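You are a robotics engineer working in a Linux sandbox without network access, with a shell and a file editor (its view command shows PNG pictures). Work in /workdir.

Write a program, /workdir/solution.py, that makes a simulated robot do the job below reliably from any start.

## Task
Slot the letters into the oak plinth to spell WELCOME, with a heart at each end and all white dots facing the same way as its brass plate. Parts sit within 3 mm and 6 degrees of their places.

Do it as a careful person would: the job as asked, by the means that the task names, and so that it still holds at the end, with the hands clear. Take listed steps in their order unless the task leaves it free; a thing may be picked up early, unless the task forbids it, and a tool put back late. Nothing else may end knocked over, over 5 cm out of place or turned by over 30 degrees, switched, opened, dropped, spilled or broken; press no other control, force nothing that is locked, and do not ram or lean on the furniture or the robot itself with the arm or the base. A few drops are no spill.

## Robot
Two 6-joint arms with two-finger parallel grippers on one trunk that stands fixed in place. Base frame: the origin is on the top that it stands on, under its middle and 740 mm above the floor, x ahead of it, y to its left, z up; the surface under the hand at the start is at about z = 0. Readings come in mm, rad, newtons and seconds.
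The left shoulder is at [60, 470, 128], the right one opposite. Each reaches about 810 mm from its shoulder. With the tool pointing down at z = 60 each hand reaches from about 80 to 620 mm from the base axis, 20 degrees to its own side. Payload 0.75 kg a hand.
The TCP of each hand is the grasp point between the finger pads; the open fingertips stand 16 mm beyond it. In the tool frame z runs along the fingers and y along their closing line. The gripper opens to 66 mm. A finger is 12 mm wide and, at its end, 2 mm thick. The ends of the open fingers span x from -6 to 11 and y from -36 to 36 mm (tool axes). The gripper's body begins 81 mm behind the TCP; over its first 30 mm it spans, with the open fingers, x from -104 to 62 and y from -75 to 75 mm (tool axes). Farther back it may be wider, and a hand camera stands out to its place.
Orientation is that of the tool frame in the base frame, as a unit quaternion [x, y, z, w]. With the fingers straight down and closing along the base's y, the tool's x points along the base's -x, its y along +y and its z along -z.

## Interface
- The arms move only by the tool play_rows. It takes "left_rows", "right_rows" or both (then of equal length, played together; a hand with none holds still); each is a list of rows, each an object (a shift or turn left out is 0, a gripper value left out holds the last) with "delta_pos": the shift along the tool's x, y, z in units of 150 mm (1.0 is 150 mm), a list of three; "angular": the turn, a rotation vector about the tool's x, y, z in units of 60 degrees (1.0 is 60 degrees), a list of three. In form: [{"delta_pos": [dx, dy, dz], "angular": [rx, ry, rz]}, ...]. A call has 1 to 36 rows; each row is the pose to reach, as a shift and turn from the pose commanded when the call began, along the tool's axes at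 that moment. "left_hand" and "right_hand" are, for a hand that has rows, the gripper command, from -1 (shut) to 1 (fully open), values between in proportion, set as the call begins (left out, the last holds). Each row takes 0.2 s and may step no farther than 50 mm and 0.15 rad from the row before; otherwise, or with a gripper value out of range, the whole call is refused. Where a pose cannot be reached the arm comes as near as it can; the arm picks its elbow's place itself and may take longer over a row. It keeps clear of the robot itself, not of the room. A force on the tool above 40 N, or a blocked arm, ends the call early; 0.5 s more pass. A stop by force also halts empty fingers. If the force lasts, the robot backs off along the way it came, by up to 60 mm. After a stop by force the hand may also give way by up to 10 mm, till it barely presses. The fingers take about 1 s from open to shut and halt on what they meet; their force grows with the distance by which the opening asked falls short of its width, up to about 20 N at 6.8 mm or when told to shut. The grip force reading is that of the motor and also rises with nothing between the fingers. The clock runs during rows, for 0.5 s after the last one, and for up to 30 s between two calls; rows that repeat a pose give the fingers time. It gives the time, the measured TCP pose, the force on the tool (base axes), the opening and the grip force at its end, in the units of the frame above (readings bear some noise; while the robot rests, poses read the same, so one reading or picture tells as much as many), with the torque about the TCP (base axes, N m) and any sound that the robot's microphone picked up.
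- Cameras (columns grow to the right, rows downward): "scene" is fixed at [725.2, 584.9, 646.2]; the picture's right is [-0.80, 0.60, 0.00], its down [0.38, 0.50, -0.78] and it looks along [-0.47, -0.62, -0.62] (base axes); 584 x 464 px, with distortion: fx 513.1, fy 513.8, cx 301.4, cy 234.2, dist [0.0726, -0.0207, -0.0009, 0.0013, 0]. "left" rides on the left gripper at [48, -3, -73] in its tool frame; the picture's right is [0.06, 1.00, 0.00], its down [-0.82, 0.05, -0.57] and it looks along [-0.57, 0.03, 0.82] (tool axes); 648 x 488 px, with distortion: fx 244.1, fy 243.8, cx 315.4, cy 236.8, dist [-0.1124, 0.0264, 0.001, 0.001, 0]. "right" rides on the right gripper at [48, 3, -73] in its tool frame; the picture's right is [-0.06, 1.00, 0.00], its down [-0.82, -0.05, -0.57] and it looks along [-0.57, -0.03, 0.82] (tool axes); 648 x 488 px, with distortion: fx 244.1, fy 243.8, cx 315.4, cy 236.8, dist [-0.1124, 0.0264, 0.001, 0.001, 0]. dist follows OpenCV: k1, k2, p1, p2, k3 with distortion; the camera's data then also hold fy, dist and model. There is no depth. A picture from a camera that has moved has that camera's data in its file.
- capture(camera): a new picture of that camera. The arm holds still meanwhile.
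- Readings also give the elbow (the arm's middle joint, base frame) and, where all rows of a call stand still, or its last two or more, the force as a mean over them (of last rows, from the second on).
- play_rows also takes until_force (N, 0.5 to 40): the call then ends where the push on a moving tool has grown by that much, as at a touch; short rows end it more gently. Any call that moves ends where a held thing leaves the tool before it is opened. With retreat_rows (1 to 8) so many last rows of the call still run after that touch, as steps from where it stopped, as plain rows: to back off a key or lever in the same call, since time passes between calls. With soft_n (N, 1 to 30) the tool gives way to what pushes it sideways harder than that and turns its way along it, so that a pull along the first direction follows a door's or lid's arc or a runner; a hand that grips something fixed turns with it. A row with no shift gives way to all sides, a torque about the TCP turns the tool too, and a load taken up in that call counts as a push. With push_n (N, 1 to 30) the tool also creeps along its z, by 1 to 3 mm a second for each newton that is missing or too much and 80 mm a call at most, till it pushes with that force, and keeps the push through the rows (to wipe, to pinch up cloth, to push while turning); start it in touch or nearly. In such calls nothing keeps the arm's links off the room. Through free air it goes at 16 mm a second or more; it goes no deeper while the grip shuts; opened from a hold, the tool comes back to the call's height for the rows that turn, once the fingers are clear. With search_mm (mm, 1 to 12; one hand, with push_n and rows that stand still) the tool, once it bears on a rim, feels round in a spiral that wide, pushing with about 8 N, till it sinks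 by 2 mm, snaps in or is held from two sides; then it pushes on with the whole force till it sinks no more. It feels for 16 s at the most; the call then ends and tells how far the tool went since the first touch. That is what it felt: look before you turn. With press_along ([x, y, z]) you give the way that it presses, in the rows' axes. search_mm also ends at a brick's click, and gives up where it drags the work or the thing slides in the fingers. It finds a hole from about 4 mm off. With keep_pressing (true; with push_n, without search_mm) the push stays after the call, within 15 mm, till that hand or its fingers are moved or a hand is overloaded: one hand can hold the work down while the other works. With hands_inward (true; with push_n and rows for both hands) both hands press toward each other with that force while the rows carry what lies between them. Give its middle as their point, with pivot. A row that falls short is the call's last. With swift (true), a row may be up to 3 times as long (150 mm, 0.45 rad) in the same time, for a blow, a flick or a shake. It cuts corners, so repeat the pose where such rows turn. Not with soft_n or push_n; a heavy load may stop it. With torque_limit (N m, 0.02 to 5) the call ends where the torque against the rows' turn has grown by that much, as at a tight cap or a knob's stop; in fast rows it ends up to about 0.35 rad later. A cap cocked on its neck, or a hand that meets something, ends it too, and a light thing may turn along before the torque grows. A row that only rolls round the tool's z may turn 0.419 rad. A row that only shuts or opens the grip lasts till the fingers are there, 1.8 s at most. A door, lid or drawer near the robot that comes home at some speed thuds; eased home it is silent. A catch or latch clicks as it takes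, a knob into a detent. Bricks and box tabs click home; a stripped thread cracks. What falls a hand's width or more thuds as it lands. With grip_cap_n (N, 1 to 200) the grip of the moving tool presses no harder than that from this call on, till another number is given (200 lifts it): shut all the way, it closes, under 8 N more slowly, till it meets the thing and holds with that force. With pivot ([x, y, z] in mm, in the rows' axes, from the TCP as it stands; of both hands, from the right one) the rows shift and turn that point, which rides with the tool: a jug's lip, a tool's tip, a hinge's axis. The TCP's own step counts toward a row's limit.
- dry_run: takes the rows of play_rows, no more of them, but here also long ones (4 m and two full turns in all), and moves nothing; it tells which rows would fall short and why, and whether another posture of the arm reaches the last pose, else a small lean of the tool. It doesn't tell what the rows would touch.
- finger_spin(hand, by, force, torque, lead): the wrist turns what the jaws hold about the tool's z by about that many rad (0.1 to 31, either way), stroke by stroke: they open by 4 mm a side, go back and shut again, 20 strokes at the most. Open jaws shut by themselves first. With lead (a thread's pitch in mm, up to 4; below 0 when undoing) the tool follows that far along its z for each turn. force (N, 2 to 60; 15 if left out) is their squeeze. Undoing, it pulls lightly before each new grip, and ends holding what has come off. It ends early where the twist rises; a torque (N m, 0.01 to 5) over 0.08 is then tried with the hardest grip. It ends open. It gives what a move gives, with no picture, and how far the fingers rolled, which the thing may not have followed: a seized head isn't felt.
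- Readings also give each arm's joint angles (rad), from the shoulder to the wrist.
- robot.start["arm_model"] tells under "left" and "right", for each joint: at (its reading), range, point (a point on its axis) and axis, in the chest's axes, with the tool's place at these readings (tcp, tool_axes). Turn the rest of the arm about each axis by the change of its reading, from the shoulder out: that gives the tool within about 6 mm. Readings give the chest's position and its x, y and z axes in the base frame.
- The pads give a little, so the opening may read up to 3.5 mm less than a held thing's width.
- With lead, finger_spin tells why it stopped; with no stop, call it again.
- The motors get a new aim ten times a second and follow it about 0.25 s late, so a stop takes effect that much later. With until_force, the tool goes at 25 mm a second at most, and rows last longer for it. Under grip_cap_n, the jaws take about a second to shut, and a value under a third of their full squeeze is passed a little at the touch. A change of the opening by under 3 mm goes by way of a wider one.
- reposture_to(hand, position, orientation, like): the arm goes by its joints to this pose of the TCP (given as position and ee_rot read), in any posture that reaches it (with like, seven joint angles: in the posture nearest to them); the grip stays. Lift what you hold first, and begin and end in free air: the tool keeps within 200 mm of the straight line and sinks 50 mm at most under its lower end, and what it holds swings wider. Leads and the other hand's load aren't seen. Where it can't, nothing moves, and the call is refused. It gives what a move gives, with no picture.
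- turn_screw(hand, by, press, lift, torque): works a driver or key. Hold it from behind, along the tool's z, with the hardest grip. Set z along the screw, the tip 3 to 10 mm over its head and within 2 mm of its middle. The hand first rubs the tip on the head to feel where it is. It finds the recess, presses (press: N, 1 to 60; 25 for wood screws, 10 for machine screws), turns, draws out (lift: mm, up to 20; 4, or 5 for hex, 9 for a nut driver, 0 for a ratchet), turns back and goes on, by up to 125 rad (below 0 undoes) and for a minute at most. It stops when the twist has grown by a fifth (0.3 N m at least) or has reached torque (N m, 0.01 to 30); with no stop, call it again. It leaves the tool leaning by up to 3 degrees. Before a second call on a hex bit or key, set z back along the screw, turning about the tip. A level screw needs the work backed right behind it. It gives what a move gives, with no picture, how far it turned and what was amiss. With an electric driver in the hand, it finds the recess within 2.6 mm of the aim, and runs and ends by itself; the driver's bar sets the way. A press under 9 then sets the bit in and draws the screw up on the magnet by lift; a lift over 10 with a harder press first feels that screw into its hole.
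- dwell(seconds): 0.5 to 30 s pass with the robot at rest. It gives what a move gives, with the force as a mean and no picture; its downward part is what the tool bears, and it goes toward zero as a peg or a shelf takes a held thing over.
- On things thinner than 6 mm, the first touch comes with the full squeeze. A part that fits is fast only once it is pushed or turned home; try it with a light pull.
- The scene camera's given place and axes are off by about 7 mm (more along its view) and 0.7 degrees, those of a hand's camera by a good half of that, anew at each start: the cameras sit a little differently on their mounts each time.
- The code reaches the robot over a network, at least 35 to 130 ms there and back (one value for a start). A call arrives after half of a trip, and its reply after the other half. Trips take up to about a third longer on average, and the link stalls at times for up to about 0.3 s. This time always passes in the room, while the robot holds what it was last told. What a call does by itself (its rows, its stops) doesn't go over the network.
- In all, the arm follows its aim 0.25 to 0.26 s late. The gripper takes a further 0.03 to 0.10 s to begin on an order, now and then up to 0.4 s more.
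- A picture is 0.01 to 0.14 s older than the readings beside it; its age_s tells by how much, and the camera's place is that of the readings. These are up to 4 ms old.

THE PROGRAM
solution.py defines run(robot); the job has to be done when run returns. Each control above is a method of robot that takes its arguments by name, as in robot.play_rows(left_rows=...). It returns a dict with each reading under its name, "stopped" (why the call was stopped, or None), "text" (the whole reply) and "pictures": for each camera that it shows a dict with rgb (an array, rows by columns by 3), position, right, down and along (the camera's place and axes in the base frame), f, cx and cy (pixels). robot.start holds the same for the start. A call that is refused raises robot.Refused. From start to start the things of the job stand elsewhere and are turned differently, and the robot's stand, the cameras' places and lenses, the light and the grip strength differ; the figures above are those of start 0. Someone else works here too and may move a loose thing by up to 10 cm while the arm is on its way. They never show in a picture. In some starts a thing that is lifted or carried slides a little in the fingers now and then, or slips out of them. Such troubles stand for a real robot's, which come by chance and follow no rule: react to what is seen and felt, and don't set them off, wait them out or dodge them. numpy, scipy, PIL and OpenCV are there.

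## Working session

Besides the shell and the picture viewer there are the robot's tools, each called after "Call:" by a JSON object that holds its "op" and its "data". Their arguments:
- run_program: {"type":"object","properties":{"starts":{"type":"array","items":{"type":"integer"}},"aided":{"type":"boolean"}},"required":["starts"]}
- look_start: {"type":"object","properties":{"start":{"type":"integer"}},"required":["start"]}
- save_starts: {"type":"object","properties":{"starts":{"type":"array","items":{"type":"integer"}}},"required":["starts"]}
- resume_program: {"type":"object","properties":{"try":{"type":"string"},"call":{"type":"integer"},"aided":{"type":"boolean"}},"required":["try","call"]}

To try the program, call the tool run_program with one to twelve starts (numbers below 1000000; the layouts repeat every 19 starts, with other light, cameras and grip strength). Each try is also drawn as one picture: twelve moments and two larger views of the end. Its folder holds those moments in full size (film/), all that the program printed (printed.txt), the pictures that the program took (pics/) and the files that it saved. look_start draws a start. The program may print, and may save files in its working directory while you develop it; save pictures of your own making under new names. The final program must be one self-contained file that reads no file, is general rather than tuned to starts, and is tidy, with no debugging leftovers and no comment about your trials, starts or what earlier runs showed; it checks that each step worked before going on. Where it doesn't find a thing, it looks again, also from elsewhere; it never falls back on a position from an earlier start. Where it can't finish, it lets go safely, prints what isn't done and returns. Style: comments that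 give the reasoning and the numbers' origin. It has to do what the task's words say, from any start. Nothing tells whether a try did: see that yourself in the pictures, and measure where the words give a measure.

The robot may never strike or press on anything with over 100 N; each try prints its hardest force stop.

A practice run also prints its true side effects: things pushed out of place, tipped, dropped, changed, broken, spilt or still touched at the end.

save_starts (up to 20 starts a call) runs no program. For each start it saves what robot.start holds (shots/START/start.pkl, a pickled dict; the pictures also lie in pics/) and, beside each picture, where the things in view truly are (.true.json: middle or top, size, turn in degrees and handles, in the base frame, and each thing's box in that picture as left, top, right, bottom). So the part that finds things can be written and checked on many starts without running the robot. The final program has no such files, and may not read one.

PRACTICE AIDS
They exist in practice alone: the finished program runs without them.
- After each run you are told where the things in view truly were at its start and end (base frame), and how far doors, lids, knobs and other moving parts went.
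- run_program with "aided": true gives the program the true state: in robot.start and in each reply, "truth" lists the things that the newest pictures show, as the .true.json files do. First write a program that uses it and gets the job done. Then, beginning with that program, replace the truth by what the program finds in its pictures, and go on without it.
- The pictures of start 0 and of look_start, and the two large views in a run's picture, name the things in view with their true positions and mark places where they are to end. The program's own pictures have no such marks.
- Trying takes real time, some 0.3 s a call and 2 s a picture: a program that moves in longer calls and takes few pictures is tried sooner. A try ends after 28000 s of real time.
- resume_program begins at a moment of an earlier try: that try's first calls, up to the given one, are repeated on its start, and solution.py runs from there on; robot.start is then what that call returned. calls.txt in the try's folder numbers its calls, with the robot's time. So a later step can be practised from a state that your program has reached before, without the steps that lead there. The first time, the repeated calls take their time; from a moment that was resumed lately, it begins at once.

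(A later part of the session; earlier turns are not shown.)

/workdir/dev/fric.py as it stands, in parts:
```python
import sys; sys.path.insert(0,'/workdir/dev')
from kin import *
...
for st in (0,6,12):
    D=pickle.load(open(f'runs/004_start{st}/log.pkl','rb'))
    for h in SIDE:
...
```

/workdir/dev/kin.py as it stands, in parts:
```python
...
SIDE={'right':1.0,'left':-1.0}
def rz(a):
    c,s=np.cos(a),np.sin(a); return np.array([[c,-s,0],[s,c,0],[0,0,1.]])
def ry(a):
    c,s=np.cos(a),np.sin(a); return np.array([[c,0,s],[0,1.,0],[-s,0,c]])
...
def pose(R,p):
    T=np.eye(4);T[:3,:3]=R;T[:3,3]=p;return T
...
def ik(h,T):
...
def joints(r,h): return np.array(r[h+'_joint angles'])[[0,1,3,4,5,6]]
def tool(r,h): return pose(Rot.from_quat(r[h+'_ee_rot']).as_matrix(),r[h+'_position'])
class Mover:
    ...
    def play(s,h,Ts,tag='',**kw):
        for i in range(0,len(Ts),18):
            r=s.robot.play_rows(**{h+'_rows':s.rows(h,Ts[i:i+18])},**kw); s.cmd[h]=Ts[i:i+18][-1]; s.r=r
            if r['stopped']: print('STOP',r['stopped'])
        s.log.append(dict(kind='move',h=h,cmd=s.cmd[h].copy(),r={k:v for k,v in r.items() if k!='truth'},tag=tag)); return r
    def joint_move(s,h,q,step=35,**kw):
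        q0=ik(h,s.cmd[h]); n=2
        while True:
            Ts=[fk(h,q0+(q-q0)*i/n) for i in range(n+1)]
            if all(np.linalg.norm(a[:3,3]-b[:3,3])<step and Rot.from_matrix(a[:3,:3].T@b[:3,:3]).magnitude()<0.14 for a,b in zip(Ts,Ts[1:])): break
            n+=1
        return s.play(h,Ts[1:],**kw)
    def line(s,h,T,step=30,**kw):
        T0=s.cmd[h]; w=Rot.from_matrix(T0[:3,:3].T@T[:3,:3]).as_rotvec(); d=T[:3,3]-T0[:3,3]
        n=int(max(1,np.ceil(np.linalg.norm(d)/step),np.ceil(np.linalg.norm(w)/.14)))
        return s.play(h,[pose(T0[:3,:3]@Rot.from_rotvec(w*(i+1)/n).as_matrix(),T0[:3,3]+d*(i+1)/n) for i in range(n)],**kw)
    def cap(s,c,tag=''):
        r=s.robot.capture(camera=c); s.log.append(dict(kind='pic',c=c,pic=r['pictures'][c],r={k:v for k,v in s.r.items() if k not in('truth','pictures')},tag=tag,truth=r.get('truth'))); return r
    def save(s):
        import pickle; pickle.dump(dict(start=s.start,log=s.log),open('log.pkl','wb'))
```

View /workdir/v/a.png

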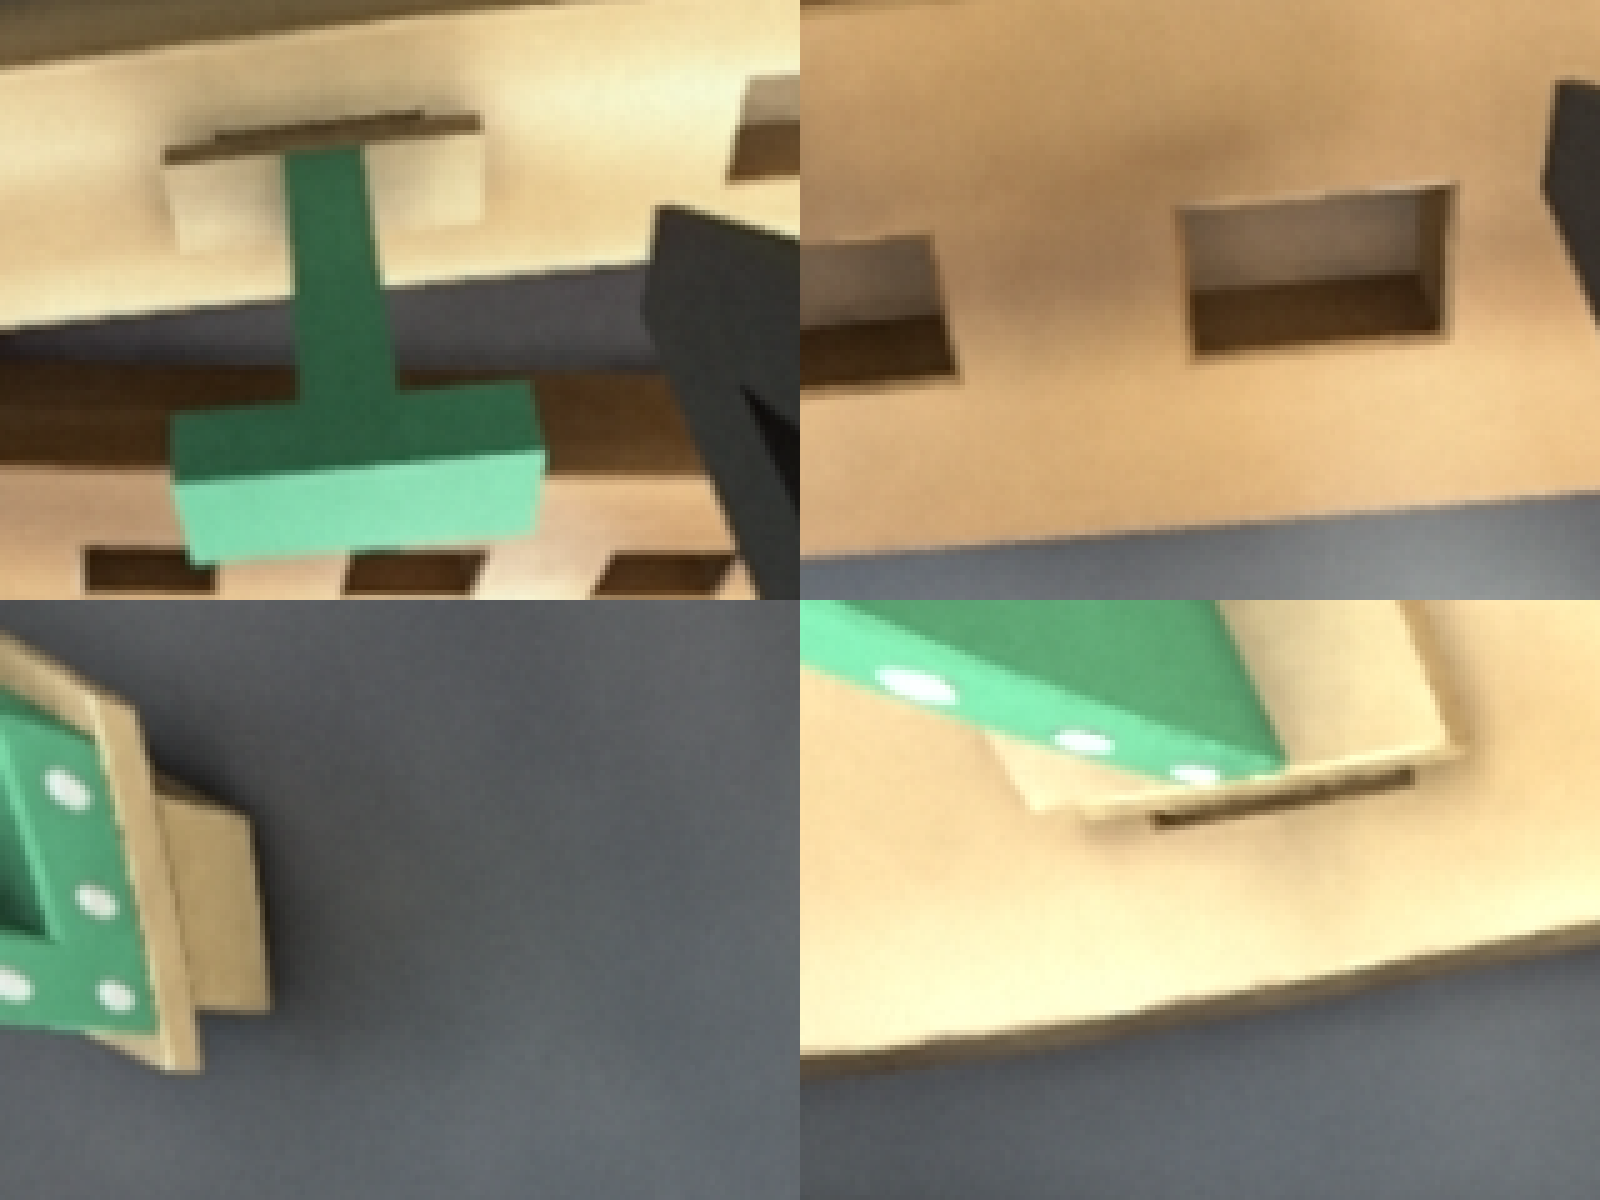

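```bash
cd /workdir; cat > dev/vis0.py <<'EOF'
import sys; sys.path.insert(0,'/workdir/dev')
from kin import *
import cv2, pickle, json
np.set_printoptions(linewidth=200,suppress=True,precision=2)
def inv(T):
    U=np.eye(4);U[:3,:3]=T[:3,:3].T;U[:3,3]=-T[:3,:3].T@T[:3,3];return U
def app(T,P): return P@T[:3,:3].T+T[:3,3]
def expm(x): return pose(Rot.from_rotvec(x[3:]).as_matrix(),x[:3])
def logm(T): return np.r_[T[:3,3],Rot.from_matrix(T[:3,:3]).as_rotvec()]
def sample(img,uv):
    sh=uv.shape[:-1]; m=uv.reshape(-1,1,2).astype(np.float32)
    out=[cv2.remap(img,m[i:i+30000],None,cv2.INTER_LINEAR,borderMode=cv2.BORDER_REPLICATE) for i in range(0,len(m),30000)]
    return np.concatenate(out).reshape(sh+img.shape[2:])
OFF=0.0
class View:
    def __init__(s,p):
        s.rgb=p['rgb'].astype(np.float32); s.f=np.array([p['f'],p['fy']]); s.c=np.array([p['cx'],p['cy']])+OFF; s.d=np.array(p['dist'])
        R=np.array([p['right'],p['down'],p['along']]).T; u,_,vt=np.linalg.svd(R); s.T0=pose(u@vt,p['position']); s.T=s.T0.copy()
        r,g,b=cv2.split(s.rgb); s.top=.5*r+.5*g-.35*b; s.h,s.w=r.shape
        s.green=(g-np.maximum(r,b))/(g+20); s.pink=np.minimum((r-g)/(r+20)*0.5,(b-g)/(r+20)*2+0.05)
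        s.wood=(g-b)/(g+20)
    def px(s,P):
        z=np.maximum(P[...,2],1.); x=P[...,0]/z; y=P[...,1]/z; r2=np.minimum(x*x+y*y,9); k1,k2,p1,p2,_=s.d; k=1+k1*r2+k2*r2*r2
        return np.stack([x*k+2*p1*x*y+p2*(r2+2*x*x),y*k+p1*(r2+2*y*y)+2*p2*x*y],-1)*s.f+s.c
    def proj(s,P): return s.px(app(inv(s.T),P))
    def jac(s,P):
        u=s.px(P); return u,np.stack([(s.px(P+e*.01)-u)/.01 for e in np.eye(3)],-1)
    def inside(s,u,m=3): return (u[...,0]>m)&(u[...,1]>m)&(u[...,0]<s.w-1-m)&(u[...,1]<s.h-1-m)
    def ray(s,uv):
        K=np.array([[s.f[0],0,s.c[0]],[0,s.f[1],s.c[1]],[0,0,1]])
        n=cv2.undistortPointsIter(np.array(uv,float).reshape(-1,1,2),K,s.d,None,None,(3,50,1e-9)).reshape(-1,2); return np.c_[n,np.ones(len(n))]
def rect(cx,a,b,z,step):
    P=[];N=[]
    for sg in(1,-1):
        t=np.linspace(-a+3,a-3,max(3,int(2*a/step)))
        P+=[[cx+x,sg*b,z] for x in t]; N+=[[0,sg,0]]*len(t)
        t=np.linspace(-b+3,b-3,max(3,int(2*b/step)))
        P+=[[cx+sg*a,y,z] for y in t]; N+=[[sg,0,0]]*len(t)
    return np.array(P,float),np.array(N,float)
def barpts(L,W,H,n,pitch,sa,sb,oy=0):
    P,N=rect(0,L/2,W/2,H,7)
    for i in range(n):
        p,nn=rect((i-(n-1)/2)*pitch,sa/2,sb/2,H,5.5 if 0 else 1e3); p[:,1]+=oy; P=np.r_[P,p];N=np.r_[N,-nn]
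    return P,N
DIM={'oak plinth':[530,72,30,9,55,27,21],'letter holder':[390,52,20,5,80,27,21]}
def truth(st):
    T={}
    for c in ['scene','left','right']:
        for t in json.load(open(f'/workdir/shots/{st%19}/pics/000_{c}.true.json'))['things']: T[(t['name'],tuple(t['centre']))]=t
    return list(T.values())
def bars(st): return [(t['name'],pose(rz(np.radians(t['yaw'])),t['centre'][:2]+[0])) for t in truth(st) if t['name'] in DIM]
def coarse(v,P,N):
    Pc=app(inv(v.T),P); ok=(Pc[:,2]>30); u,J=v.jac(Pc); ok&=v.inside(u,-10)
    if ok.sum()<30: return 0
    Pc,u,J=Pc[ok],u[ok],J[ok]; Nc=N[ok]@v.T[:3,:3]
    n=np.einsum('nij,nj->ni',J,Nc); t=np.einsum('nij,nj->ni',J,np.cross(Nc,v.T[2,:3])); t/=np.linalg.norm(t,axis=1)[:,None]; n-=t*(n*t).sum(1)[:,None]; n/=np.linalg.norm(n,axis=1)[:,None]
    Jw=np.einsum('nij,njk->nik',J,np.stack([np.cross(Pc,e) for e in np.eye(3)],-1))
    g=np.radians(np.arange(-7,7.1,.7)); W=np.array(np.meshgrid(g,g,g[1::2])).reshape(3,-1).T
    im=cv2.GaussianBlur(np.clip(v.wood,0,.25)*v.top*(v.green<.03),(0,0),1.5)
    U=u[None]+np.einsum('nik,wk->wni',Jw,W)
    sc=((sample(im,U-3*n)-sample(im,U+3*n))*v.inside(U)).clip(-15,15).sum(1)
    w=W[np.argmax(sc)]; v.T=v.T@expm(np.r_[0,0,0,w]); return sc.max()
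def edges(v,P,N,rad):
    Pc=app(inv(v.T),P); u,J=v.jac(Pc); ok=(Pc[:,2]>30)&v.inside(u,rad+3)&(np.hypot(Pc[:,0],Pc[:,1])<2*Pc[:,2])
    i=np.nonzero(ok)[0]; Pc,u,J=Pc[i],u[i],J[i]; Nc=N[i]@v.T[:3,:3]
    if len(i)==0: return i,u,u,np.zeros(0)
    n=np.einsum('nij,nj->ni',J,Nc); t=np.einsum('nij,nj->ni',J,np.cross(Nc,v.T[2,:3])); t/=np.linalg.norm(t,axis=1)[:,None]; n-=t*(n*t).sum(1)[:,None]; n/=np.linalg.norm(n,axis=1)[:,None]
    s=np.arange(-rad-1,rad+1.1,.5); U=u[:,None]+s[None,:,None]*n[:,None]
    pr=(sample(v.top,U)+sample(v.top,U+t[:,None])+sample(v.top,U-t[:,None]))/3
    g=(pr[:,:-4]-pr[:,4:])/(pr[:,:-4]+30); s2=s[2:-2]; k=np.argmax(g*np.exp(-.5*(s2/rad)**2*.5),1); k=k.clip(1,len(s2)-2); a=np.arange(len(i))
    g=(pr[:,:-4]-pr[:,4:])
    for _ in range(2): k=(k+np.argmax(np.stack([g[a,k-1],g[a,k],g[a,k+1]]),0)-1).clip(1,len(s2)-2)
    y0,y1,y2=g[a,k-1],g[a,k],g[a,k+1]; d=s2[k]+.5*(.5*(y0-y2)/np.minimum(y0-2*y1+y2,-1e-3)).clip(-1,1)
    e=u+d[:,None]*n
    good=(y1>10)&(sample(v.wood,e-2*n)>.03)&(sample(v.green,e-2*n)<.03)&(sample(v.green,e+2*n)<.05)&(sample(v.pink,e+2*n)<.08)&(sample(v.top,e-2*n)>80)
    return i[good],e[good],n[good],d[good]
def allpts(B,dim=DIM):
    L=[barpts(*dim[n]) for n,T in B]
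    return np.concatenate([app(T,p) for (n,T),(p,_) in zip(B,L)]),np.concatenate([nn@T[:3,:3].T for (n,T),(p,nn) in zip(B,L)])
def refine(v,P,N,rads=(8,8,5,4,3,3)):
    for rad in rads:
        i,e,n,d=edges(v,P,N,rad)
        if len(i)<20: return 0,9
        for it in range(3):
            Pc=app(inv(v.T),P[i]); u,J=v.jac(Pc); r=((e-u)*n).sum(1); a=np.einsum('ni,nij->nj',n,J); A=np.c_[-a,np.cross(a,Pc)]
            w=1/(1+(r/(rad/5))**2)**2
            pr=np.diag([1/15**2]*3+[1/.08**2]*3); x0=logm(inv(v.T)@v.T0)
            H=A.T@(A*w[:,None])+pr; v.T=v.T@expm(np.linalg.solve(H,A.T@(w*r)+pr@x0))
    v.H=H; v.m=(i,e,n,w)
    return int((abs(r)<1).sum()),np.median(abs(r))
def draw(v,P,col=(0,0,255),im=None,S=1):
    if im is None: im=cv2.resize(v.rgb[...,::-1].astype(np.uint8),None,fx=S,fy=S,interpolation=cv2.INTER_CUBIC)
    Pc=app(inv(v.T),P); u=v.px(Pc[Pc[:,2]>20])
    for x,y in u[v.inside(u,0)]: cv2.circle(im,(int(((x+.5)*S-.5)*16),int(((y+.5)*S-.5)*16)),10,col,-1,cv2.LINE_AA,4)
    return im
if __name__=='__main__':
    for st in (0,6,12):
        D=pickle.load(open(f'runs/004_start{st}/log.pkl','rb')); B=bars(st); P,N=allpts(B); ims=[]; out=[]
        for e in D['log']:
            if e['kind']!='pic' or e['c']=='scene': continue
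            v=View(e['pic']); sc=coarse(v,P,N); n,med=refine(v,P,N); h=e['c']
            Tr=tool(e['r'],h); Tt=v.T@inv(v.T0)@Tr
            if st==0: print(h,e['tag'],int(sc),n,round(med,2),Tt[:3,3]-Tr[:3,3],np.degrees(logm(Tt@inv(Tr))[3:]),ik(h,Tr))
            ims.append(draw(v,P)); out.append((e,v.T,n,med))
        pickle.dump(out,open(f'dev/fit{st}.pkl','wb'))
        if st==0: cv2.imwrite('v/a.png',np.vstack([np.hstack(ims[i:i+3]) for i in range(0,9,3)]))
EOF
time python3 dev/vis0.py | awk 'NR<=14 || (NR>=31 && NR<=56)'
```

```text
right  3219 256 0.19 [ 5.12 -4.45  5.91] [ 1.34  2.67 -2.55] [ 0.59  0.2   1.48  0.14  1.49 -1.54]
right  6763 471 0.25 [ 0.57 -9.55 -3.16] [ 0.04  2.2  -2.75] [ 1.27  0.4   1.12 -0.54  1.47  1.29]
right  4470 320 0.29 [ 1.95 -4.95  6.18] [-0.58  2.39 -2.09] [0.99 0.33 1.24 0.29 1.68 1.27]
right  3589 266 0.31 [ 3.88 -7.55  5.17] [ 0.81  2.09 -1.4 ] [ 0.71  0.75  0.55  0.14  1.7  -0.73]
right  3225 206 0.27 [-2.27 -2.05  5.54] [ 1.43  2.21 -2.21] [ 0.45  0.29  1.21 -0.06  1.64  1.05]
right  4410 317 0.23 [ 0.92 -9.64  1.47] [ 0.2   2.43 -3.22] [ 0.99  0.18  1.62 -0.1   1.17  0.48]
right  3151 234 0.26 [ 4.02 -8.85  3.36] [ 1.05  2.66 -1.97] [ 0.75  0.48  1.05  0.2   1.25 -0.52]
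right  5338 395 0.24 [ 0.57 -6.5   3.76] [-0.29  2.26 -2.57] [1.04 0.04 1.58 0.04 1.61 0.46]
right  4000 266 0.18 [ 2.08 -4.13  5.63] [ 0.77  2.72 -2.75] [ 0.86 -0.3   1.91 -0.15  1.57 -1.4 ]
right  6138 481 0.22 [ 0.34 -0.69  4.01] [ 2.78  1.63 -2.63] [ 0.08 -0.53  2.24  0.27  1.24 -0.93]
right  4659 321 0.32 [-1.53 -2.74  5.44] [ 0.12  2.08 -2.25] [0.74 0.22 1.39 0.25 1.64 1.15]
right  5856 357 0.31 [-3.22 -6.84  0.23] [ 0.69  2.04 -3.12] [ 0.85  0.16  1.54 -0.24  1.31  1.03]
right  1697 99 0.25 [-6.83 -6.72 -2.12] [ 1.74  1.24 -3.65] [ 0.6  -0.05  1.96 -0.56  1.09  1.38]
right  4928 340 0.28 [-3.36 -2.87  1.47] [ 0.18  1.89 -3.02] [ 0.84 -0.05  1.74 -0.06  1.43  0.81]
right  2961 295 0.2 [ 4.44 -7.01  6.  ] [ 1.26  2.26 -1.98] [ 0.6   0.56  0.99  0.24  1.43 -0.98]
right step0 2869 276 0.27 [ 4.73 -7.1   6.03] [ 1.18  2.29 -2.03] [ 0.64  0.57  0.99  0.25  1.42 -0.98]
right step0 2843 302 0.24 [ 4.65 -6.97  5.92] [ 1.42  2.33 -1.95] [ 0.57  0.57  0.98  0.25  1.43 -0.99]
right step1 2843 302 0.24 [ 4.86 -7.02  6.35] [ 1.31  2.24 -2.08] [ 0.6   0.6   0.99  0.25  1.42 -0.98]
right step1 2980 303 0.23 [ 4.65 -7.1   5.51] [ 1.27  2.33 -1.98] [ 0.6   0.57  0.99  0.25  1.43 -0.98]
right step2 3012 274 0.3 [ 4.35 -6.82  5.89] [ 1.17  2.2  -2.07] [ 0.6   0.57  1.03  0.25  1.42 -0.98]
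right step2 3017 296 0.22 [ 4.4  -7.25  5.64] [ 1.31  2.37 -1.84] [ 0.61  0.57  0.95  0.24  1.42 -0.98]
right step3 2892 305 0.25 [ 4.6  -7.4   5.83] [ 1.3   2.35 -1.94] [ 0.61  0.57  0.98  0.28  1.43 -0.98]
right step3 3015 296 0.23 [ 4.21 -6.61  5.78] [ 1.27  2.2  -2.02] [ 0.6   0.57  0.99  0.21  1.42 -0.98]
right step4 2881 303 0.24 [ 4.37 -7.    5.82] [ 1.26  2.28 -2.01] [ 0.61  0.57  0.99  0.25  1.46 -0.98]
right step4 3058 279 0.28 [ 4.24 -6.98  6.  ] [ 1.24  2.18 -1.96] [ 0.61  0.58  0.99  0.24  1.39 -0.98]
right step5 2905 296 0.26 [ 4.41 -7.18  5.92] [ 1.31  2.33 -2.02] [ 0.6   0.57  0.99  0.24  1.42 -0.94]
right step5 2980 302 0.23 [ 4.53 -7.02  6.28] [ 1.31  2.29 -2.  ] [ 0.6   0.57  0.99  0.25  1.42 -1.02]
left  3156 226 0.19 [-0.57 -3.88 -2.66] [ 3.94 -3.66 -2.68] [ 0.23 -0.04  1.71  0.32  1.02 -0.65]
left  2520 163 0.11 [ 1.81 -8.58  2.12] [ 2.96 -4.31 -3.25] [ 0.66  0.38  1.2  -0.15  1.16  0.36]
left  2358 168 0.11 [ 7.15  1.98 -1.48] [ 1.93 -3.27 -3.4 ] [0.67 0.1  1.58 0.01 1.52 0.34]
left  2928 298 0.18 [ 1.96 -5.47 -5.35] [ 2.73 -3.44 -3.74] [ 0.51 -0.13  1.88  0.04  1.4  -1.42]
left  4987 346 0.22 [ -1.73 -10.53  -1.75] [ 1.44 -4.91 -3.13] [ 0.99  0.22  1.51  0.2   0.92 -0.41]
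left  4038 282 0.17 [  0.75 -10.79   0.73] [ 1.3  -4.52 -3.8 ] [ 1.04  0.43  1.22 -0.18  1.11  0.45]
left  2609 119 0.84 [ 7.03 19.94 -1.73] [ 3.15 -4.88 -0.44] [ 1.11  0.12  1.49 -0.27  1.51  1.44]
left  2065 229 0.24 [ 5.76 -2.45 -3.05] [ 0.44 -4.09 -3.57] [1.03 0.21 1.42 0.   1.53 1.39]
left  5017 453 0.29 [ 0.53 -7.41 -5.  ] [ 3.39 -2.77 -2.62] [ 0.29  0.23  1.29  0.14  1.65 -1.56]
left  3491 160 0.54 [-0.27 21.47 22.33] [ 3.06 -1.41  0.03] [0.94 0.31 1.2  0.19 1.86 0.73]
left  4420 322 0.26 [ -1.15 -11.17  -6.25] [ 1.89 -4.45 -1.52] [ 0.77  0.71  0.67  0.42  1.44 -0.9 ]
left  2724 266 0.18 [ 6.44 -4.99 -2.62] [ 1.6  -3.98 -3.95] [ 0.8   0.08  1.65 -0.06  1.34  0.57]
left  1294 114 0.13 [  5.24  -5.05 -12.09] [ 1.98 -4.   -2.97] [ 0.47 -0.07  1.73  0.2   1.74  0.69]
real	0m40.123s
user	0m33.410s
sys	0m3.929s
```

View /workdir/v/a.png

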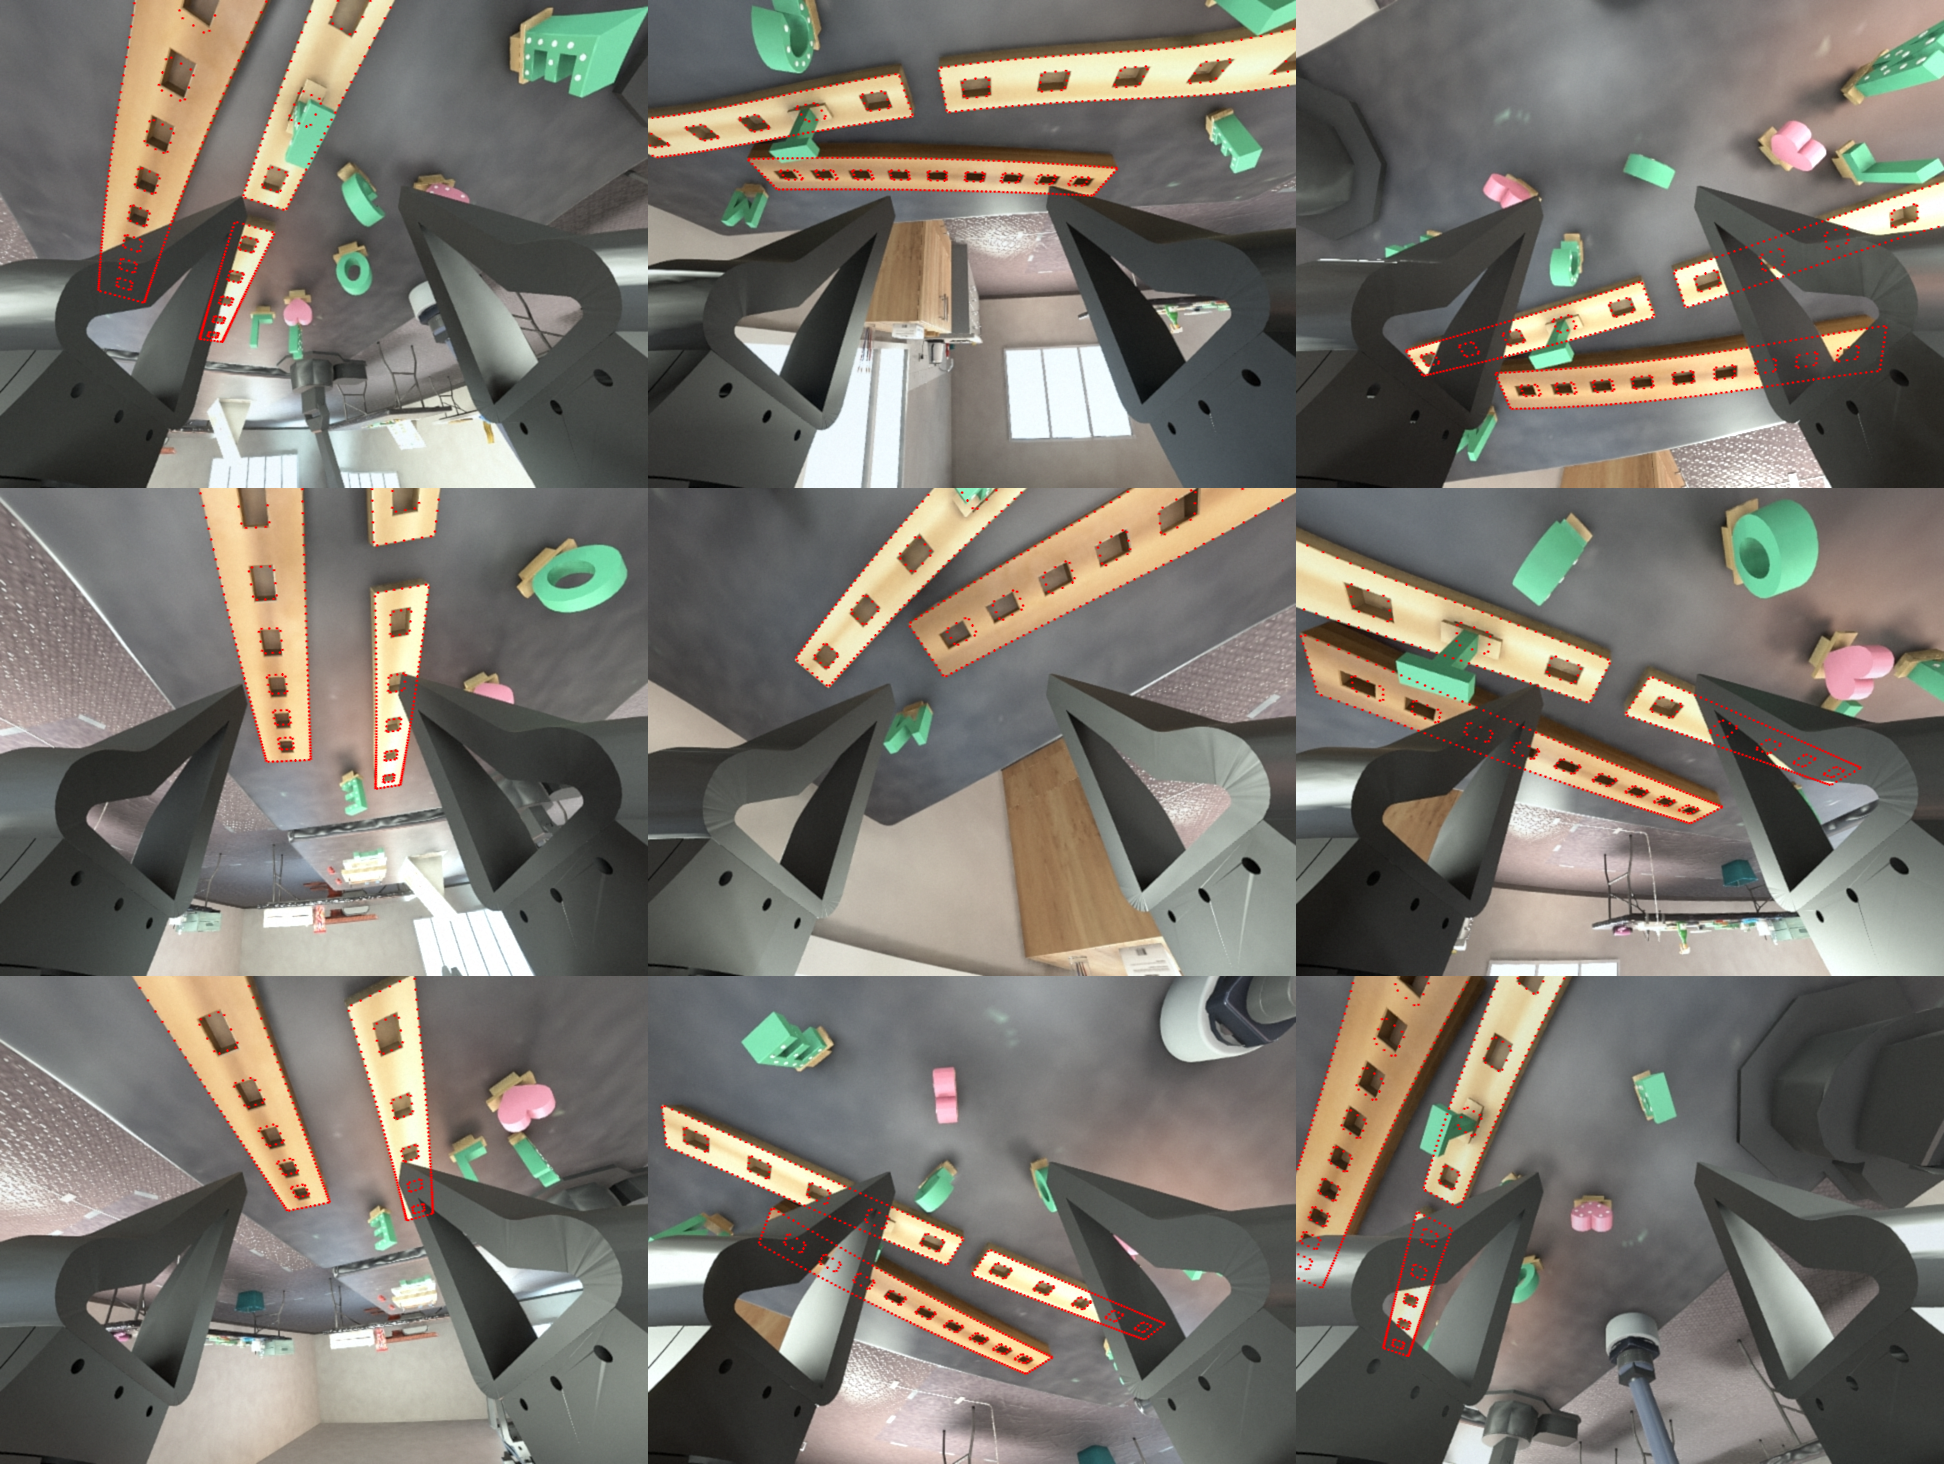

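```bash
cd /workdir; cat > dev/bundle0.py <<'EOF'
from vis0 import *
import vis0
from scipy.optimize import least_squares
from scipy.sparse import lil_matrix
vis0.DIM['oak plinth'][4]=56
for st in (0,6,12):
    F=[f for f in pickle.load(open(f'dev/fit{st}.pkl','rb')) if not f[0]['tag']]; B0=bars(st); V=[]
    dim={k:list(v) for k,v in DIM.items()}; B=B0
    for e,T,n,med in F:
        v=View(e['pic']); v.e=e; P,N=allpts(B,dim); coarse(v,P,N); n,med=refine(v,P,N)
        if n>150 and med<.35: V.append(v)
    x=np.zeros(9+8+2+3)
    def model(x):
        B=[(n,T@pose(rz(x[3*k+2]/300),[x[3*k],x[3*k+1],0])) for k,(n,T) in enumerate(B0)]
        d={'oak plinth':[530,72,30+x[9],9,56+x[10],27+x[11],21+x[12]],'letter holder':[390,52,20,5,80+x[14],27+x[15],21+x[16]]}
        return B,d
    for it in range(3):
        B,dim=model(x); P,N=allpts(B,dim)
        for v in V: refine(v,P,N,(3,2))
        def res(x,v,T):
            P,N=allpts(*model(x)); i,e,n,w=v.m; return P
        H=np.zeros((len(x),)*2); g=np.zeros(len(x)); dP=[(allpts(*model(x+.01*ee))[0]-P)/.01 for ee in np.eye(len(x))]; dP=np.stack(dP,-1)
        for v in V:
            i,e,n,w=v.m; Pc=app(inv(v.T),P[i]); u,J=v.jac(Pc); r=((e-u)*n).sum(1); a=np.einsum('ni,nij->nj',n,J); A=np.c_[-a,np.cross(a,Pc)]
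            C=np.einsum('nj,njk->nk',a@v.T[:3,:3].T,dP[i]); C[:,17:19]=n; C[:,19]=1
            C[:,20]=((u-v.c)*n).sum(1)/244; r=r-x[19]
            Hc=A.T@(A*w[:,None])+np.eye(6)*1e-3; K=A.T@(C*w[:,None]); S=np.linalg.solve(Hc,K)
            H+=C.T@(C*w[:,None])-K.T@S; g+=C.T@(w*r)-S.T@(A.T@(w*r))
        pr=np.r_[[10]*9,[1e-2]*13]; dx=np.linalg.solve(H+np.diag(pr),g-pr*x); x+=dx
        for v in V: v.c+=dx[17:19]; v.f+=dx[20]
    print(st,len(V),x[:9],model(x)[1],x[17:])
    pickle.dump((B,[(v.e,v.T,v.H) for v in V]),open(f'dev/bun{st}.pkl','wb'))
EOF
time python3 dev/bundle0.py | sed 's/np.float64//g'
```

```text
0 49 [ 0.03 -0.01 -0.56  0.02  0.15  0.2  -0.05 -0.14  0.14] {'oak plinth': [530, 72, (29.75064082931353), 9, (56.96132934775136), (29.3551903130549), (19.557108215944403)], 'letter holder': [390, 52, 20, 5, (79.98815780243423), (30.766512764044723), (20.547824403907775)]} [-0.25  0.22  0.12  0.12  0.  ]
6 46 [ 0.13  0.15  1.09  0.01 -0.36 -0.26 -0.13  0.21 -0.46] {'oak plinth': [530, 72, (30.36787859220679), 9, (56.95298384280338), (29.288870841236324), (19.86017970591338)], 'letter holder': [390, 52, 20, 5, (80.00663780909287), (30.737585688906798), (20.657094424505097)]} [-0.37  0.9   0.08  0.55  0.  ]
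12 50 [ 0.2   0.13 -0.87  0.03  0.13  0.28 -0.24 -0.24  0.23] {'oak plinth': [530, 72, (30.753741083129764), 9, (56.9695863271381), (29.147529616041894), (20.07469683409162)], 'letter holder': [390, 52, 20, 5, (80.05653125600477), (30.80599395371069), (20.644839469496848)]} [-0.38  0.47  0.11  0.19  0.  ]
real	0m30.624s
user	0m26.701s
sys	0m2.041s
```

```bash
cd /workdir; sed -i "s/^DIM=.*/DIM={'oak plinth':[530,72,30,9,57,29.3,19.8],'letter holder':[390,52,20,5,80,30.8,20.6]}/" dev/vis0.py; sed -i "s/^vis0.DIM.*//; s/56+x\[10\],27+x\[11\],21+x\[12\]/57+x[10],29.3+x[11],19.8+x[12]/; s/27+x\[15\],21+x\[16\]/30.8+x[15],20.6+x[16]/; s/C\[:,17:19\]=n; //; s/C\[:,20\]=.*244; //" dev/bundle0.py; python3 dev/bundle0.py | sed 's/np.float64//g'
cat > dev/kerr.py <<'EOF'
from vis0 import *
import sys
def feats(h,q,kind):
    T,pts,ax=fk(h,q,True); p=T[:3,3]
    J=np.concatenate([np.cross(ax,p-pts),ax],1).T   # 6x6 world twist at TCP
    cols=[]
    R=T[:3,:3]
    if 'j' in kind: cols.append(J)
    if 't' in kind: cols.append(np.block([[R,0*R],[0*R,R]]))
    if 'b' in kind: cols.append(np.block([[np.eye(3),np.cross(np.eye(3),p-pts[0]).T],[0*R,np.eye(3)]]))
    if 'g' in kind:
        com=[(pts[1]+pts[2])/2,(pts[2]+pts[3])/2,pts[3]+R@[0,0,80]]; ms=[.8,.9,.9]
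        tau=np.array([sum(m*9.81*ax[j]@np.cross(c-pts[j],[0,0,-1])/1000 for k,(m,c) in enumerate(zip(ms,com)) if k>=[0,0,1,2,2,2][j]) for j in range(6)])
        cols.append((J*tau)[:,1:5])
    if 's' in kind:
        cols.append((J*np.sign(tau))[:,3:5])
    if 'q' in kind: cols.append(J*q)
    return np.concatenate(cols,1)
for st in (0,6,12):
    B,F=pickle.load(open(f'dev/bun{st}.pkl','rb'))
    for h in SIDE:
        Y=[];Q=[];W=[]
        for e,Tc,H in F:
            if e['c']!=h: continue
            v=View(e['pic']); Tr=tool(e['r'],h); Tt=Tc@inv(v.T0)@Tr
            Y.append(np.r_[Tt[:3,3]-Tr[:3,3],logm(Tt@inv(Tr))[3:]]); Q.append(ik(h,Tr))
        Y=np.array(Y); w=np.r_[1,1,1,200,200,200]
        print(st,h,len(Y),'raw',Y[:,:3].std(0),np.degrees(Y[:,3:].std(0)),Y[:,:3].mean(0),np.degrees(Y[:,3:].mean(0)))
        for kind in ('jt','jtb','jtg','jtgs','jtbg','jtgq'):
            A=np.array([feats(h,q,kind) for q in Q]); A2=(A*w[None,:,None]).reshape(-1,A.shape[2]); sc=np.where(np.abs(A[:,3:]).sum((0,1))>0,.05,5)
            x=np.linalg.solve(A2.T@A2+np.diag(1/sc**2),A2.T@(Y*w).ravel()); r=Y-A@x
            print('   ',kind,r[:,:3].std(0),np.degrees(r[:,3:].std(0)),np.where(sc<1,np.degrees(x),x) if kind in('jtg',) else '')
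EOF
python3 dev/kerr.py
```

```text
0 52 [ 0.    0.01 -0.57  0.07  0.14  0.21 -0.07 -0.15  0.15] {'oak plinth': [530, 72, (29.846440262426395), 9, (57.05077643842024), (29.582528068580938), (19.506624930368826)], 'letter holder': [390, 52, 20, 5, (80.0307210658473), (31.10541845410783), (20.55564410692687)]} [0.   0.   0.12 0.   0.  ]
6 51 [ 0.14  0.19  1.08  0.07 -0.39 -0.29 -0.2   0.19 -0.41] {'oak plinth': [530, 72, (30.39171289739565), 9, (57.064720987876555), (29.603254614206932), (19.792935687413117)], 'letter holder': [390, 52, 20, 5, (80.03478125929276), (31.078415635206188), (20.61684006143036)]} [0.   0.   0.07 0.   0.  ]
12 57 [ 0.18  0.17 -0.87  0.06  0.12  0.27 -0.26 -0.27  0.23] {'oak plinth': [530, 72, (30.799710964141546), 9, (57.055638581777444), (29.37511993772139), (19.883268942308128)], 'letter holder': [390, 52, 20, 5, (80.0616784791149), (31.120059282457333), (20.608966642511735)]} [0.  0.  0.1 0.  0. ]
0 right 30 raw [2.9  2.39 2.66] [1.04 0.33 0.39] [ 0.9  -5.69  3.58] [ 1.01  2.19 -2.45]
    jt [0.83 1.34 1.13] [0.26 0.16 0.12] 
    jtb [0.38 0.25 0.27] [0.06 0.1  0.05] 
    jtg [0.73 1.4  0.71] [0.28 0.13 0.1 ] [-1.51  0.7  -1.84  2.34  1.4   0.48  1.54 -2.34 -2.98  0.11 -0.07  0.48 -0.06  0.33 -0.61 -0.25]
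    jtgs [0.74 1.4  0.72] [0.28 0.12 0.1 ] 
    jtbg [0.38 0.25 0.27] [0.06 0.09 0.05] 
    jtgq [0.88 1.18 0.65] [0.26 0.14 0.11] 
0 left 22 raw [2.69 2.69 2.6 ] [0.85 0.54 0.66] [ 2.69 -6.9  -3.29] [ 2.13 -3.81 -3.12]
    jt [1.23 1.45 0.97] [0.21 0.21 0.09] 
    jtb [0.47 0.52 0.57] [0.08 0.12 0.08] 
    jtg [1.16 1.45 0.82] [0.2  0.22 0.09] [ 1.92 -0.46 -0.26 -3.88 -1.93 -0.64 -3.88 -0.66  1.64 -0.06  0.05  0.64  0.05  0.2   0.55 -0.28]
    jtgs [1.16 1.45 0.82] [0.2  0.22 0.09] 
    jtbg [0.49 0.49 0.55] [0.06 0.11 0.07] 
    jtgq [1.08 1.52 0.8 ] [0.19 0.22 0.1 ] 
6 right 26 raw [2.21 3.29 2.43] [0.51 0.75 0.35] [ 4.44  0.45 -3.57] [-3.18 -1.7   4.1 ]
    jt [1.05 0.5  0.97] [0.18 0.14 0.08] 
    jtb [0.3  0.22 0.3 ] [0.06 0.1  0.04] 
    jtg [1.02 0.53 0.88] [0.19 0.14 0.08] [ 1.3   0.64 -1.   -3.31  0.38 -1.34 -3.93 -1.43  4.2   0.21  0.37 -1.34 -0.03  0.15  0.32 -0.35]
    jtgs [0.99 0.47 0.87] [0.18 0.15 0.08] 
    jtbg [0.31 0.22 0.3 ] [0.06 0.09 0.04] 
    jtgq [0.84 0.66 0.85] [0.19 0.14 0.08] 
6 left 25 raw [1.8  1.81 1.29] [0.35 0.23 0.2 ] [1.8  5.17 1.24] [0.08 1.01 0.8 ]
    jt [0.68 0.69 0.82] [0.08 0.16 0.06] 
    jtb [0.36 0.19 0.42] [0.05 0.15 0.06] 
    jtg [0.57 0.69 0.56] [0.13 0.15 0.06] [-0.43  0.38 -0.58  0.34  1.14  0.27  0.53  3.61  0.03  0.25 -0.07 -0.27 -0.04  0.05 -0.06  0.22]
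    jtgs [0.51 0.67 0.56] [0.12 0.15 0.06] 
    jtbg [0.36 0.21 0.39] [0.07 0.14 0.06] 
    jtgq [0.52 0.58 0.56] [0.11 0.15 0.07] 
12 right 30 raw [2.46 2.52 2.88] [1.01 1.25 0.5 ] [-0.   -3.49 -2.82] [-3.16 -0.9   5.83]
    jt [0.73 1.33 2.05] [0.33 0.16 0.11] 
    jtb [0.41 0.37 0.44] [0.08 0.12 0.08] 
    jtg [0.81 1.27 1.94] [0.31 0.18 0.13] [ 0.84  0.98 -2.47 -2.97  1.45 -2.52  2.    1.54  0.8  -0.3   0.05 -2.52 -0.04  0.46 -0.87 -0.23]
    jtgs [0.84 1.25 1.94] [0.3  0.18 0.13] 
    jtbg [0.4  0.36 0.35] [0.08 0.12 0.08] 
    jtgq [0.69 0.74 1.87] [0.31 0.17 0.16] 
12 left 27 raw [2.82 1.53 1.42] [0.22 0.94 0.52] [1.24 2.68 0.92] [ 1.68  0.66 -0.19]
    jt [2.07 1.23 1.55] [0.12 0.66 0.1 ] 
    jtb [2.07 0.93 1.17] [0.13 0.66 0.1 ] 
    jtg [2.1  1.22 1.35] [0.14 0.66 0.1 ] [ 0.11  0.75  0.55 -1.14  1.77  0.04 -1.87  0.58  0.68  0.22  0.31 -0.04 -0.06 -0.34  0.07  0.91]
    jtgs [2.09 1.19 1.34] [0.15 0.67 0.1 ] 
    jtbg [2.07 0.93 1.09] [0.13 0.65 0.1 ] 
    jtgq [2.1  1.07 1.27] [0.15 0.67 0.1 ] 
```

```bash
cd /workdir; cat > solution.py <<'EOF'
import sys; sys.path.insert(0,'/workdir/dev')
from kin import *
def app(T,P): return P@T[:3,:3].T+T[:3,3]
def run(robot):
    m=Mover(robot); rng=np.random.default_rng(1)
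    things=robot.start['truth']
    parts=[t for t in things if 'dotted' in t['name']]
    park=np.array([0.0,-0.3,1.5,0,1.8,0])
    G=np.array([[x,y,z] for x in(-104,-60,-20,20,62) for y in(-75,-37,0,37,75) for z in(-81,-111)]+[[x,y*s,z] for s in(1,-1) for x,y,z in[(0,35,16),(0,40,0),(-10,50,-25),(10,50,-25),(-15,65,-50),(15,65,-50)]]+[[48,0,-73]],float)
    def clear(T):
        P=app(T,G)
        if P[:,2].min()<55: return False
        for t in parts:
            if np.any((np.hypot(*(P[:,:2]-t['centre'][:2]).T)<50)&(P[:,2]<105)): return False
        return np.hypot(P[:,0],P[:,1]).min()>90
    for h in ('right','left'):
        o='left' if h=='right' else 'right'
        m.joint_move(o,park)
        s=SIDE[h]; n=0
        while n<10:
            p=np.array([rng.uniform(220,540),-s*rng.uniform(-80,400),rng.uniform(150,230)])
            head=np.arctan2(p[1]+470*s,p[0]-60)
            T=pose(rz(head+rng.uniform(-1.7,1.7))@ry(np.pi-rng.uniform(-0.4,0.6)),p)
            q=ik(h,T)
            if q is None or q[2]<0.45 or q[4]<0.3 or q[4]>2.1: continue
            m.joint_move(h,q); m.cap(h); n+=1
        for t in parts:
            if (t['centre'][1]<0)!=(h=='right'): continue
            for side in (1,-1):
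                best=[]
                for k in range(3000):
                    az=np.radians(t['yaw']+90*side+rng.uniform(-25,25)); tilt=rng.uniform(-.2,1.0); R=rz(az)@ry(np.pi-tilt)
                    b=rng.uniform(0,.5); d=rng.uniform(85,170); dirn=R@np.array([-np.sin(.61-b),0,np.cos(.61-b)])
                    c=np.array(t['centre'])-d*dirn; T=pose(R,c-R@[48,0,-73]); q=ik(h,T)
                    if q is None or q[2]<0.35 or q[4]<0.3 or q[4]>2.1 or not clear(T): continue
                    nrm=np.array([np.cos(np.radians(t['yaw']+90*side)),np.sin(np.radians(t['yaw']+90*side)),0]) if t['tilt']==0 else np.array([0,0,-1.])
                    best.append((-(dirn@nrm)/d**1.5,k,T))
                if not best: continue
                T=min(best)[2]; U=T.copy(); U[2,3]=200
                if ik(h,U) is None: continue
                m.joint_move(h,ik(h,U)); m.line(h,T); m.cap(h,tag=t['name']); m.line(h,U)
        m.line(h,pose(m.cmd[h][:3,:3],m.cmd[h][:3,3]))
    for g in (1,.5,0,-.4,-1):
        for h in SIDE:
            m.play(h,[m.cmd[h]]*5,**{h+'_hand':g}); m.cap(h,tag='grip')
    m.save()
EOF
```

```text
(no output)
```

Call:
{"op": "run_program", "data": {"starts": [9,10], "aided": true}}

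```text
start 9: the program ran to its end; ended at 168 s after 113 calls; force stops 0; side effects: none; picture: runs/006_start9/film.png
truly, at the start (base frame, mm): oak plinth middle [531.0, -141.0, 15.0], turned 105.0 degrees; dotted heart middle [261.0, -267.0, 37.0], turned 84.0 degrees; dotted double-you letter middle [567.0, 200.0, 40.0], turned 153.0 degrees; dotted ee letter middle [376.0, -284.0, 40.0], turned 61.0 degrees; dotted ell letter middle [239.0, -18.0, 40.0], turned 40.0 degrees; dotted cee letter middle [392.0, -211.0, 40.0], turned 106.0 degrees; dotted oh letter middle [319.0, -8.0, 40.0], turned 48.0 degrees; dotted em letter middle [522.0, -503.0, 40.0], turned 150.0 degrees; dotted ee letter middle [467.0, 192.0, 40.0], turned -106.0 degrees; dotted heart middle [385.0, 5.0, 37.0], turned 90.0 degrees; dotted tee letter middle [269.0, -188.0, 46.0], turned 84.0 degrees; letter holder middle [385.0, 85.0, 10.0], turned 90.0 degrees; letter holder middle [261.0, -267.0, 10.0], turned 84.0 degrees
truly, at the end (base frame, mm): oak plinth middle [531.0, -141.0, 15.0], turned 105.0 degrees; dotted heart middle [261.0, -267.0, 37.0], turned 84.0 degrees; dotted double-you letter middle [567.0, 200.0, 40.0], turned 153.0 degrees; dotted ee letter middle [376.0, -284.0, 40.0], turned 61.0 degrees; dotted ell letter middle [239.0, -18.0, 40.0], turned 40.0 degrees; dotted cee letter middle [392.0, -211.0, 40.0], turned 106.0 degrees; dotted oh letter middle [319.0, -8.0, 40.0], turned 48.0 degrees; dotted em letter middle [522.0, -503.0, 40.0], turned 150.0 degrees; dotted ee letter middle [467.0, 192.0, 40.0], turned -106.0 degrees; dotted heart middle [385.0, 5.0, 37.0], turned 90.0 degrees; letter holder middle [385.0, 85.0, 10.0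], turned 90.0 degrees; dotted tee letter middle [269.0, -188.0, 46.0], turned 84.0 degrees; letter holder middle [261.0, -267.0, 10.0], turned 84.0 degrees

start 10: the program ran to its end; ended at 240 s after 143 calls; force stops 0; side effects: none; picture: runs/006_start10/film.png
truly, at the start (base frame, mm): oak plinth middle [529.0, -134.0, 15.0], turned 85.0 degrees; dotted heart middle [269.0, -211.0, 31.0], turned -92.0 degrees; dotted double-you letter middle [544.0, 233.0, 40.0], turned 5.0 degrees; dotted ee letter middle [225.0, -327.0, 40.0], turned 145.0 degrees; dotted ell letter middle [450.0, 145.0, 9.0], turned -35.0 degrees; dotted cee letter middle [329.0, -224.0, 40.0], turned 79.0 degrees; dotted oh letter middle [274.0, -65.0, 40.0], turned -15.0 degrees; dotted em letter middle [268.0, -439.0, 40.0], turned 105.0 degrees; dotted ee letter middle [259.0, 271.0, 40.0], turned 148.0 degrees; dotted heart middle [333.0, -33.0, 24.0], turned -99.0 degrees; letter holder middle [379.0, 65.0, 10.0], turned 88.0 degrees; dotted tee letter middle [385.0, -265.0, 46.0], turned 90.0 degrees; letter holder middle [385.0, -345.0, 10.0], turned 90.0 degrees
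truly, at the end (base frame, mm): oak plinth middle [529.0, -134.0, 15.0], turned 85.0 degrees; dotted heart middle [269.0, -211.0, 31.0], turned -92.0 degrees; dotted double-you letter middle [544.0, 233.0, 40.0], turned 5.0 degrees; dotted ee letter middle [225.0, -327.0, 40.0], turned 145.0 degrees; dotted ell letter middle [450.0, 145.0, 9.0], turned -35.0 degrees; dotted cee letter middle [329.0, -224.0, 40.0], turned 79.0 degrees; dotted oh letter middle [274.0, -65.0, 40.0], turned -15.0 degrees; dotted em letter middle [268.0, -439.0, 40.0], turned 105.0 degrees; dotted ee letter middle [259.0, 271.0, 40.0], turned 148.0 degrees; dotted heart middle [333.0, -33.0, 24.0], turned -99.0 degrees; letter holder middle [379.0, 65.0, 10.0], turned 88.0 degrees
```

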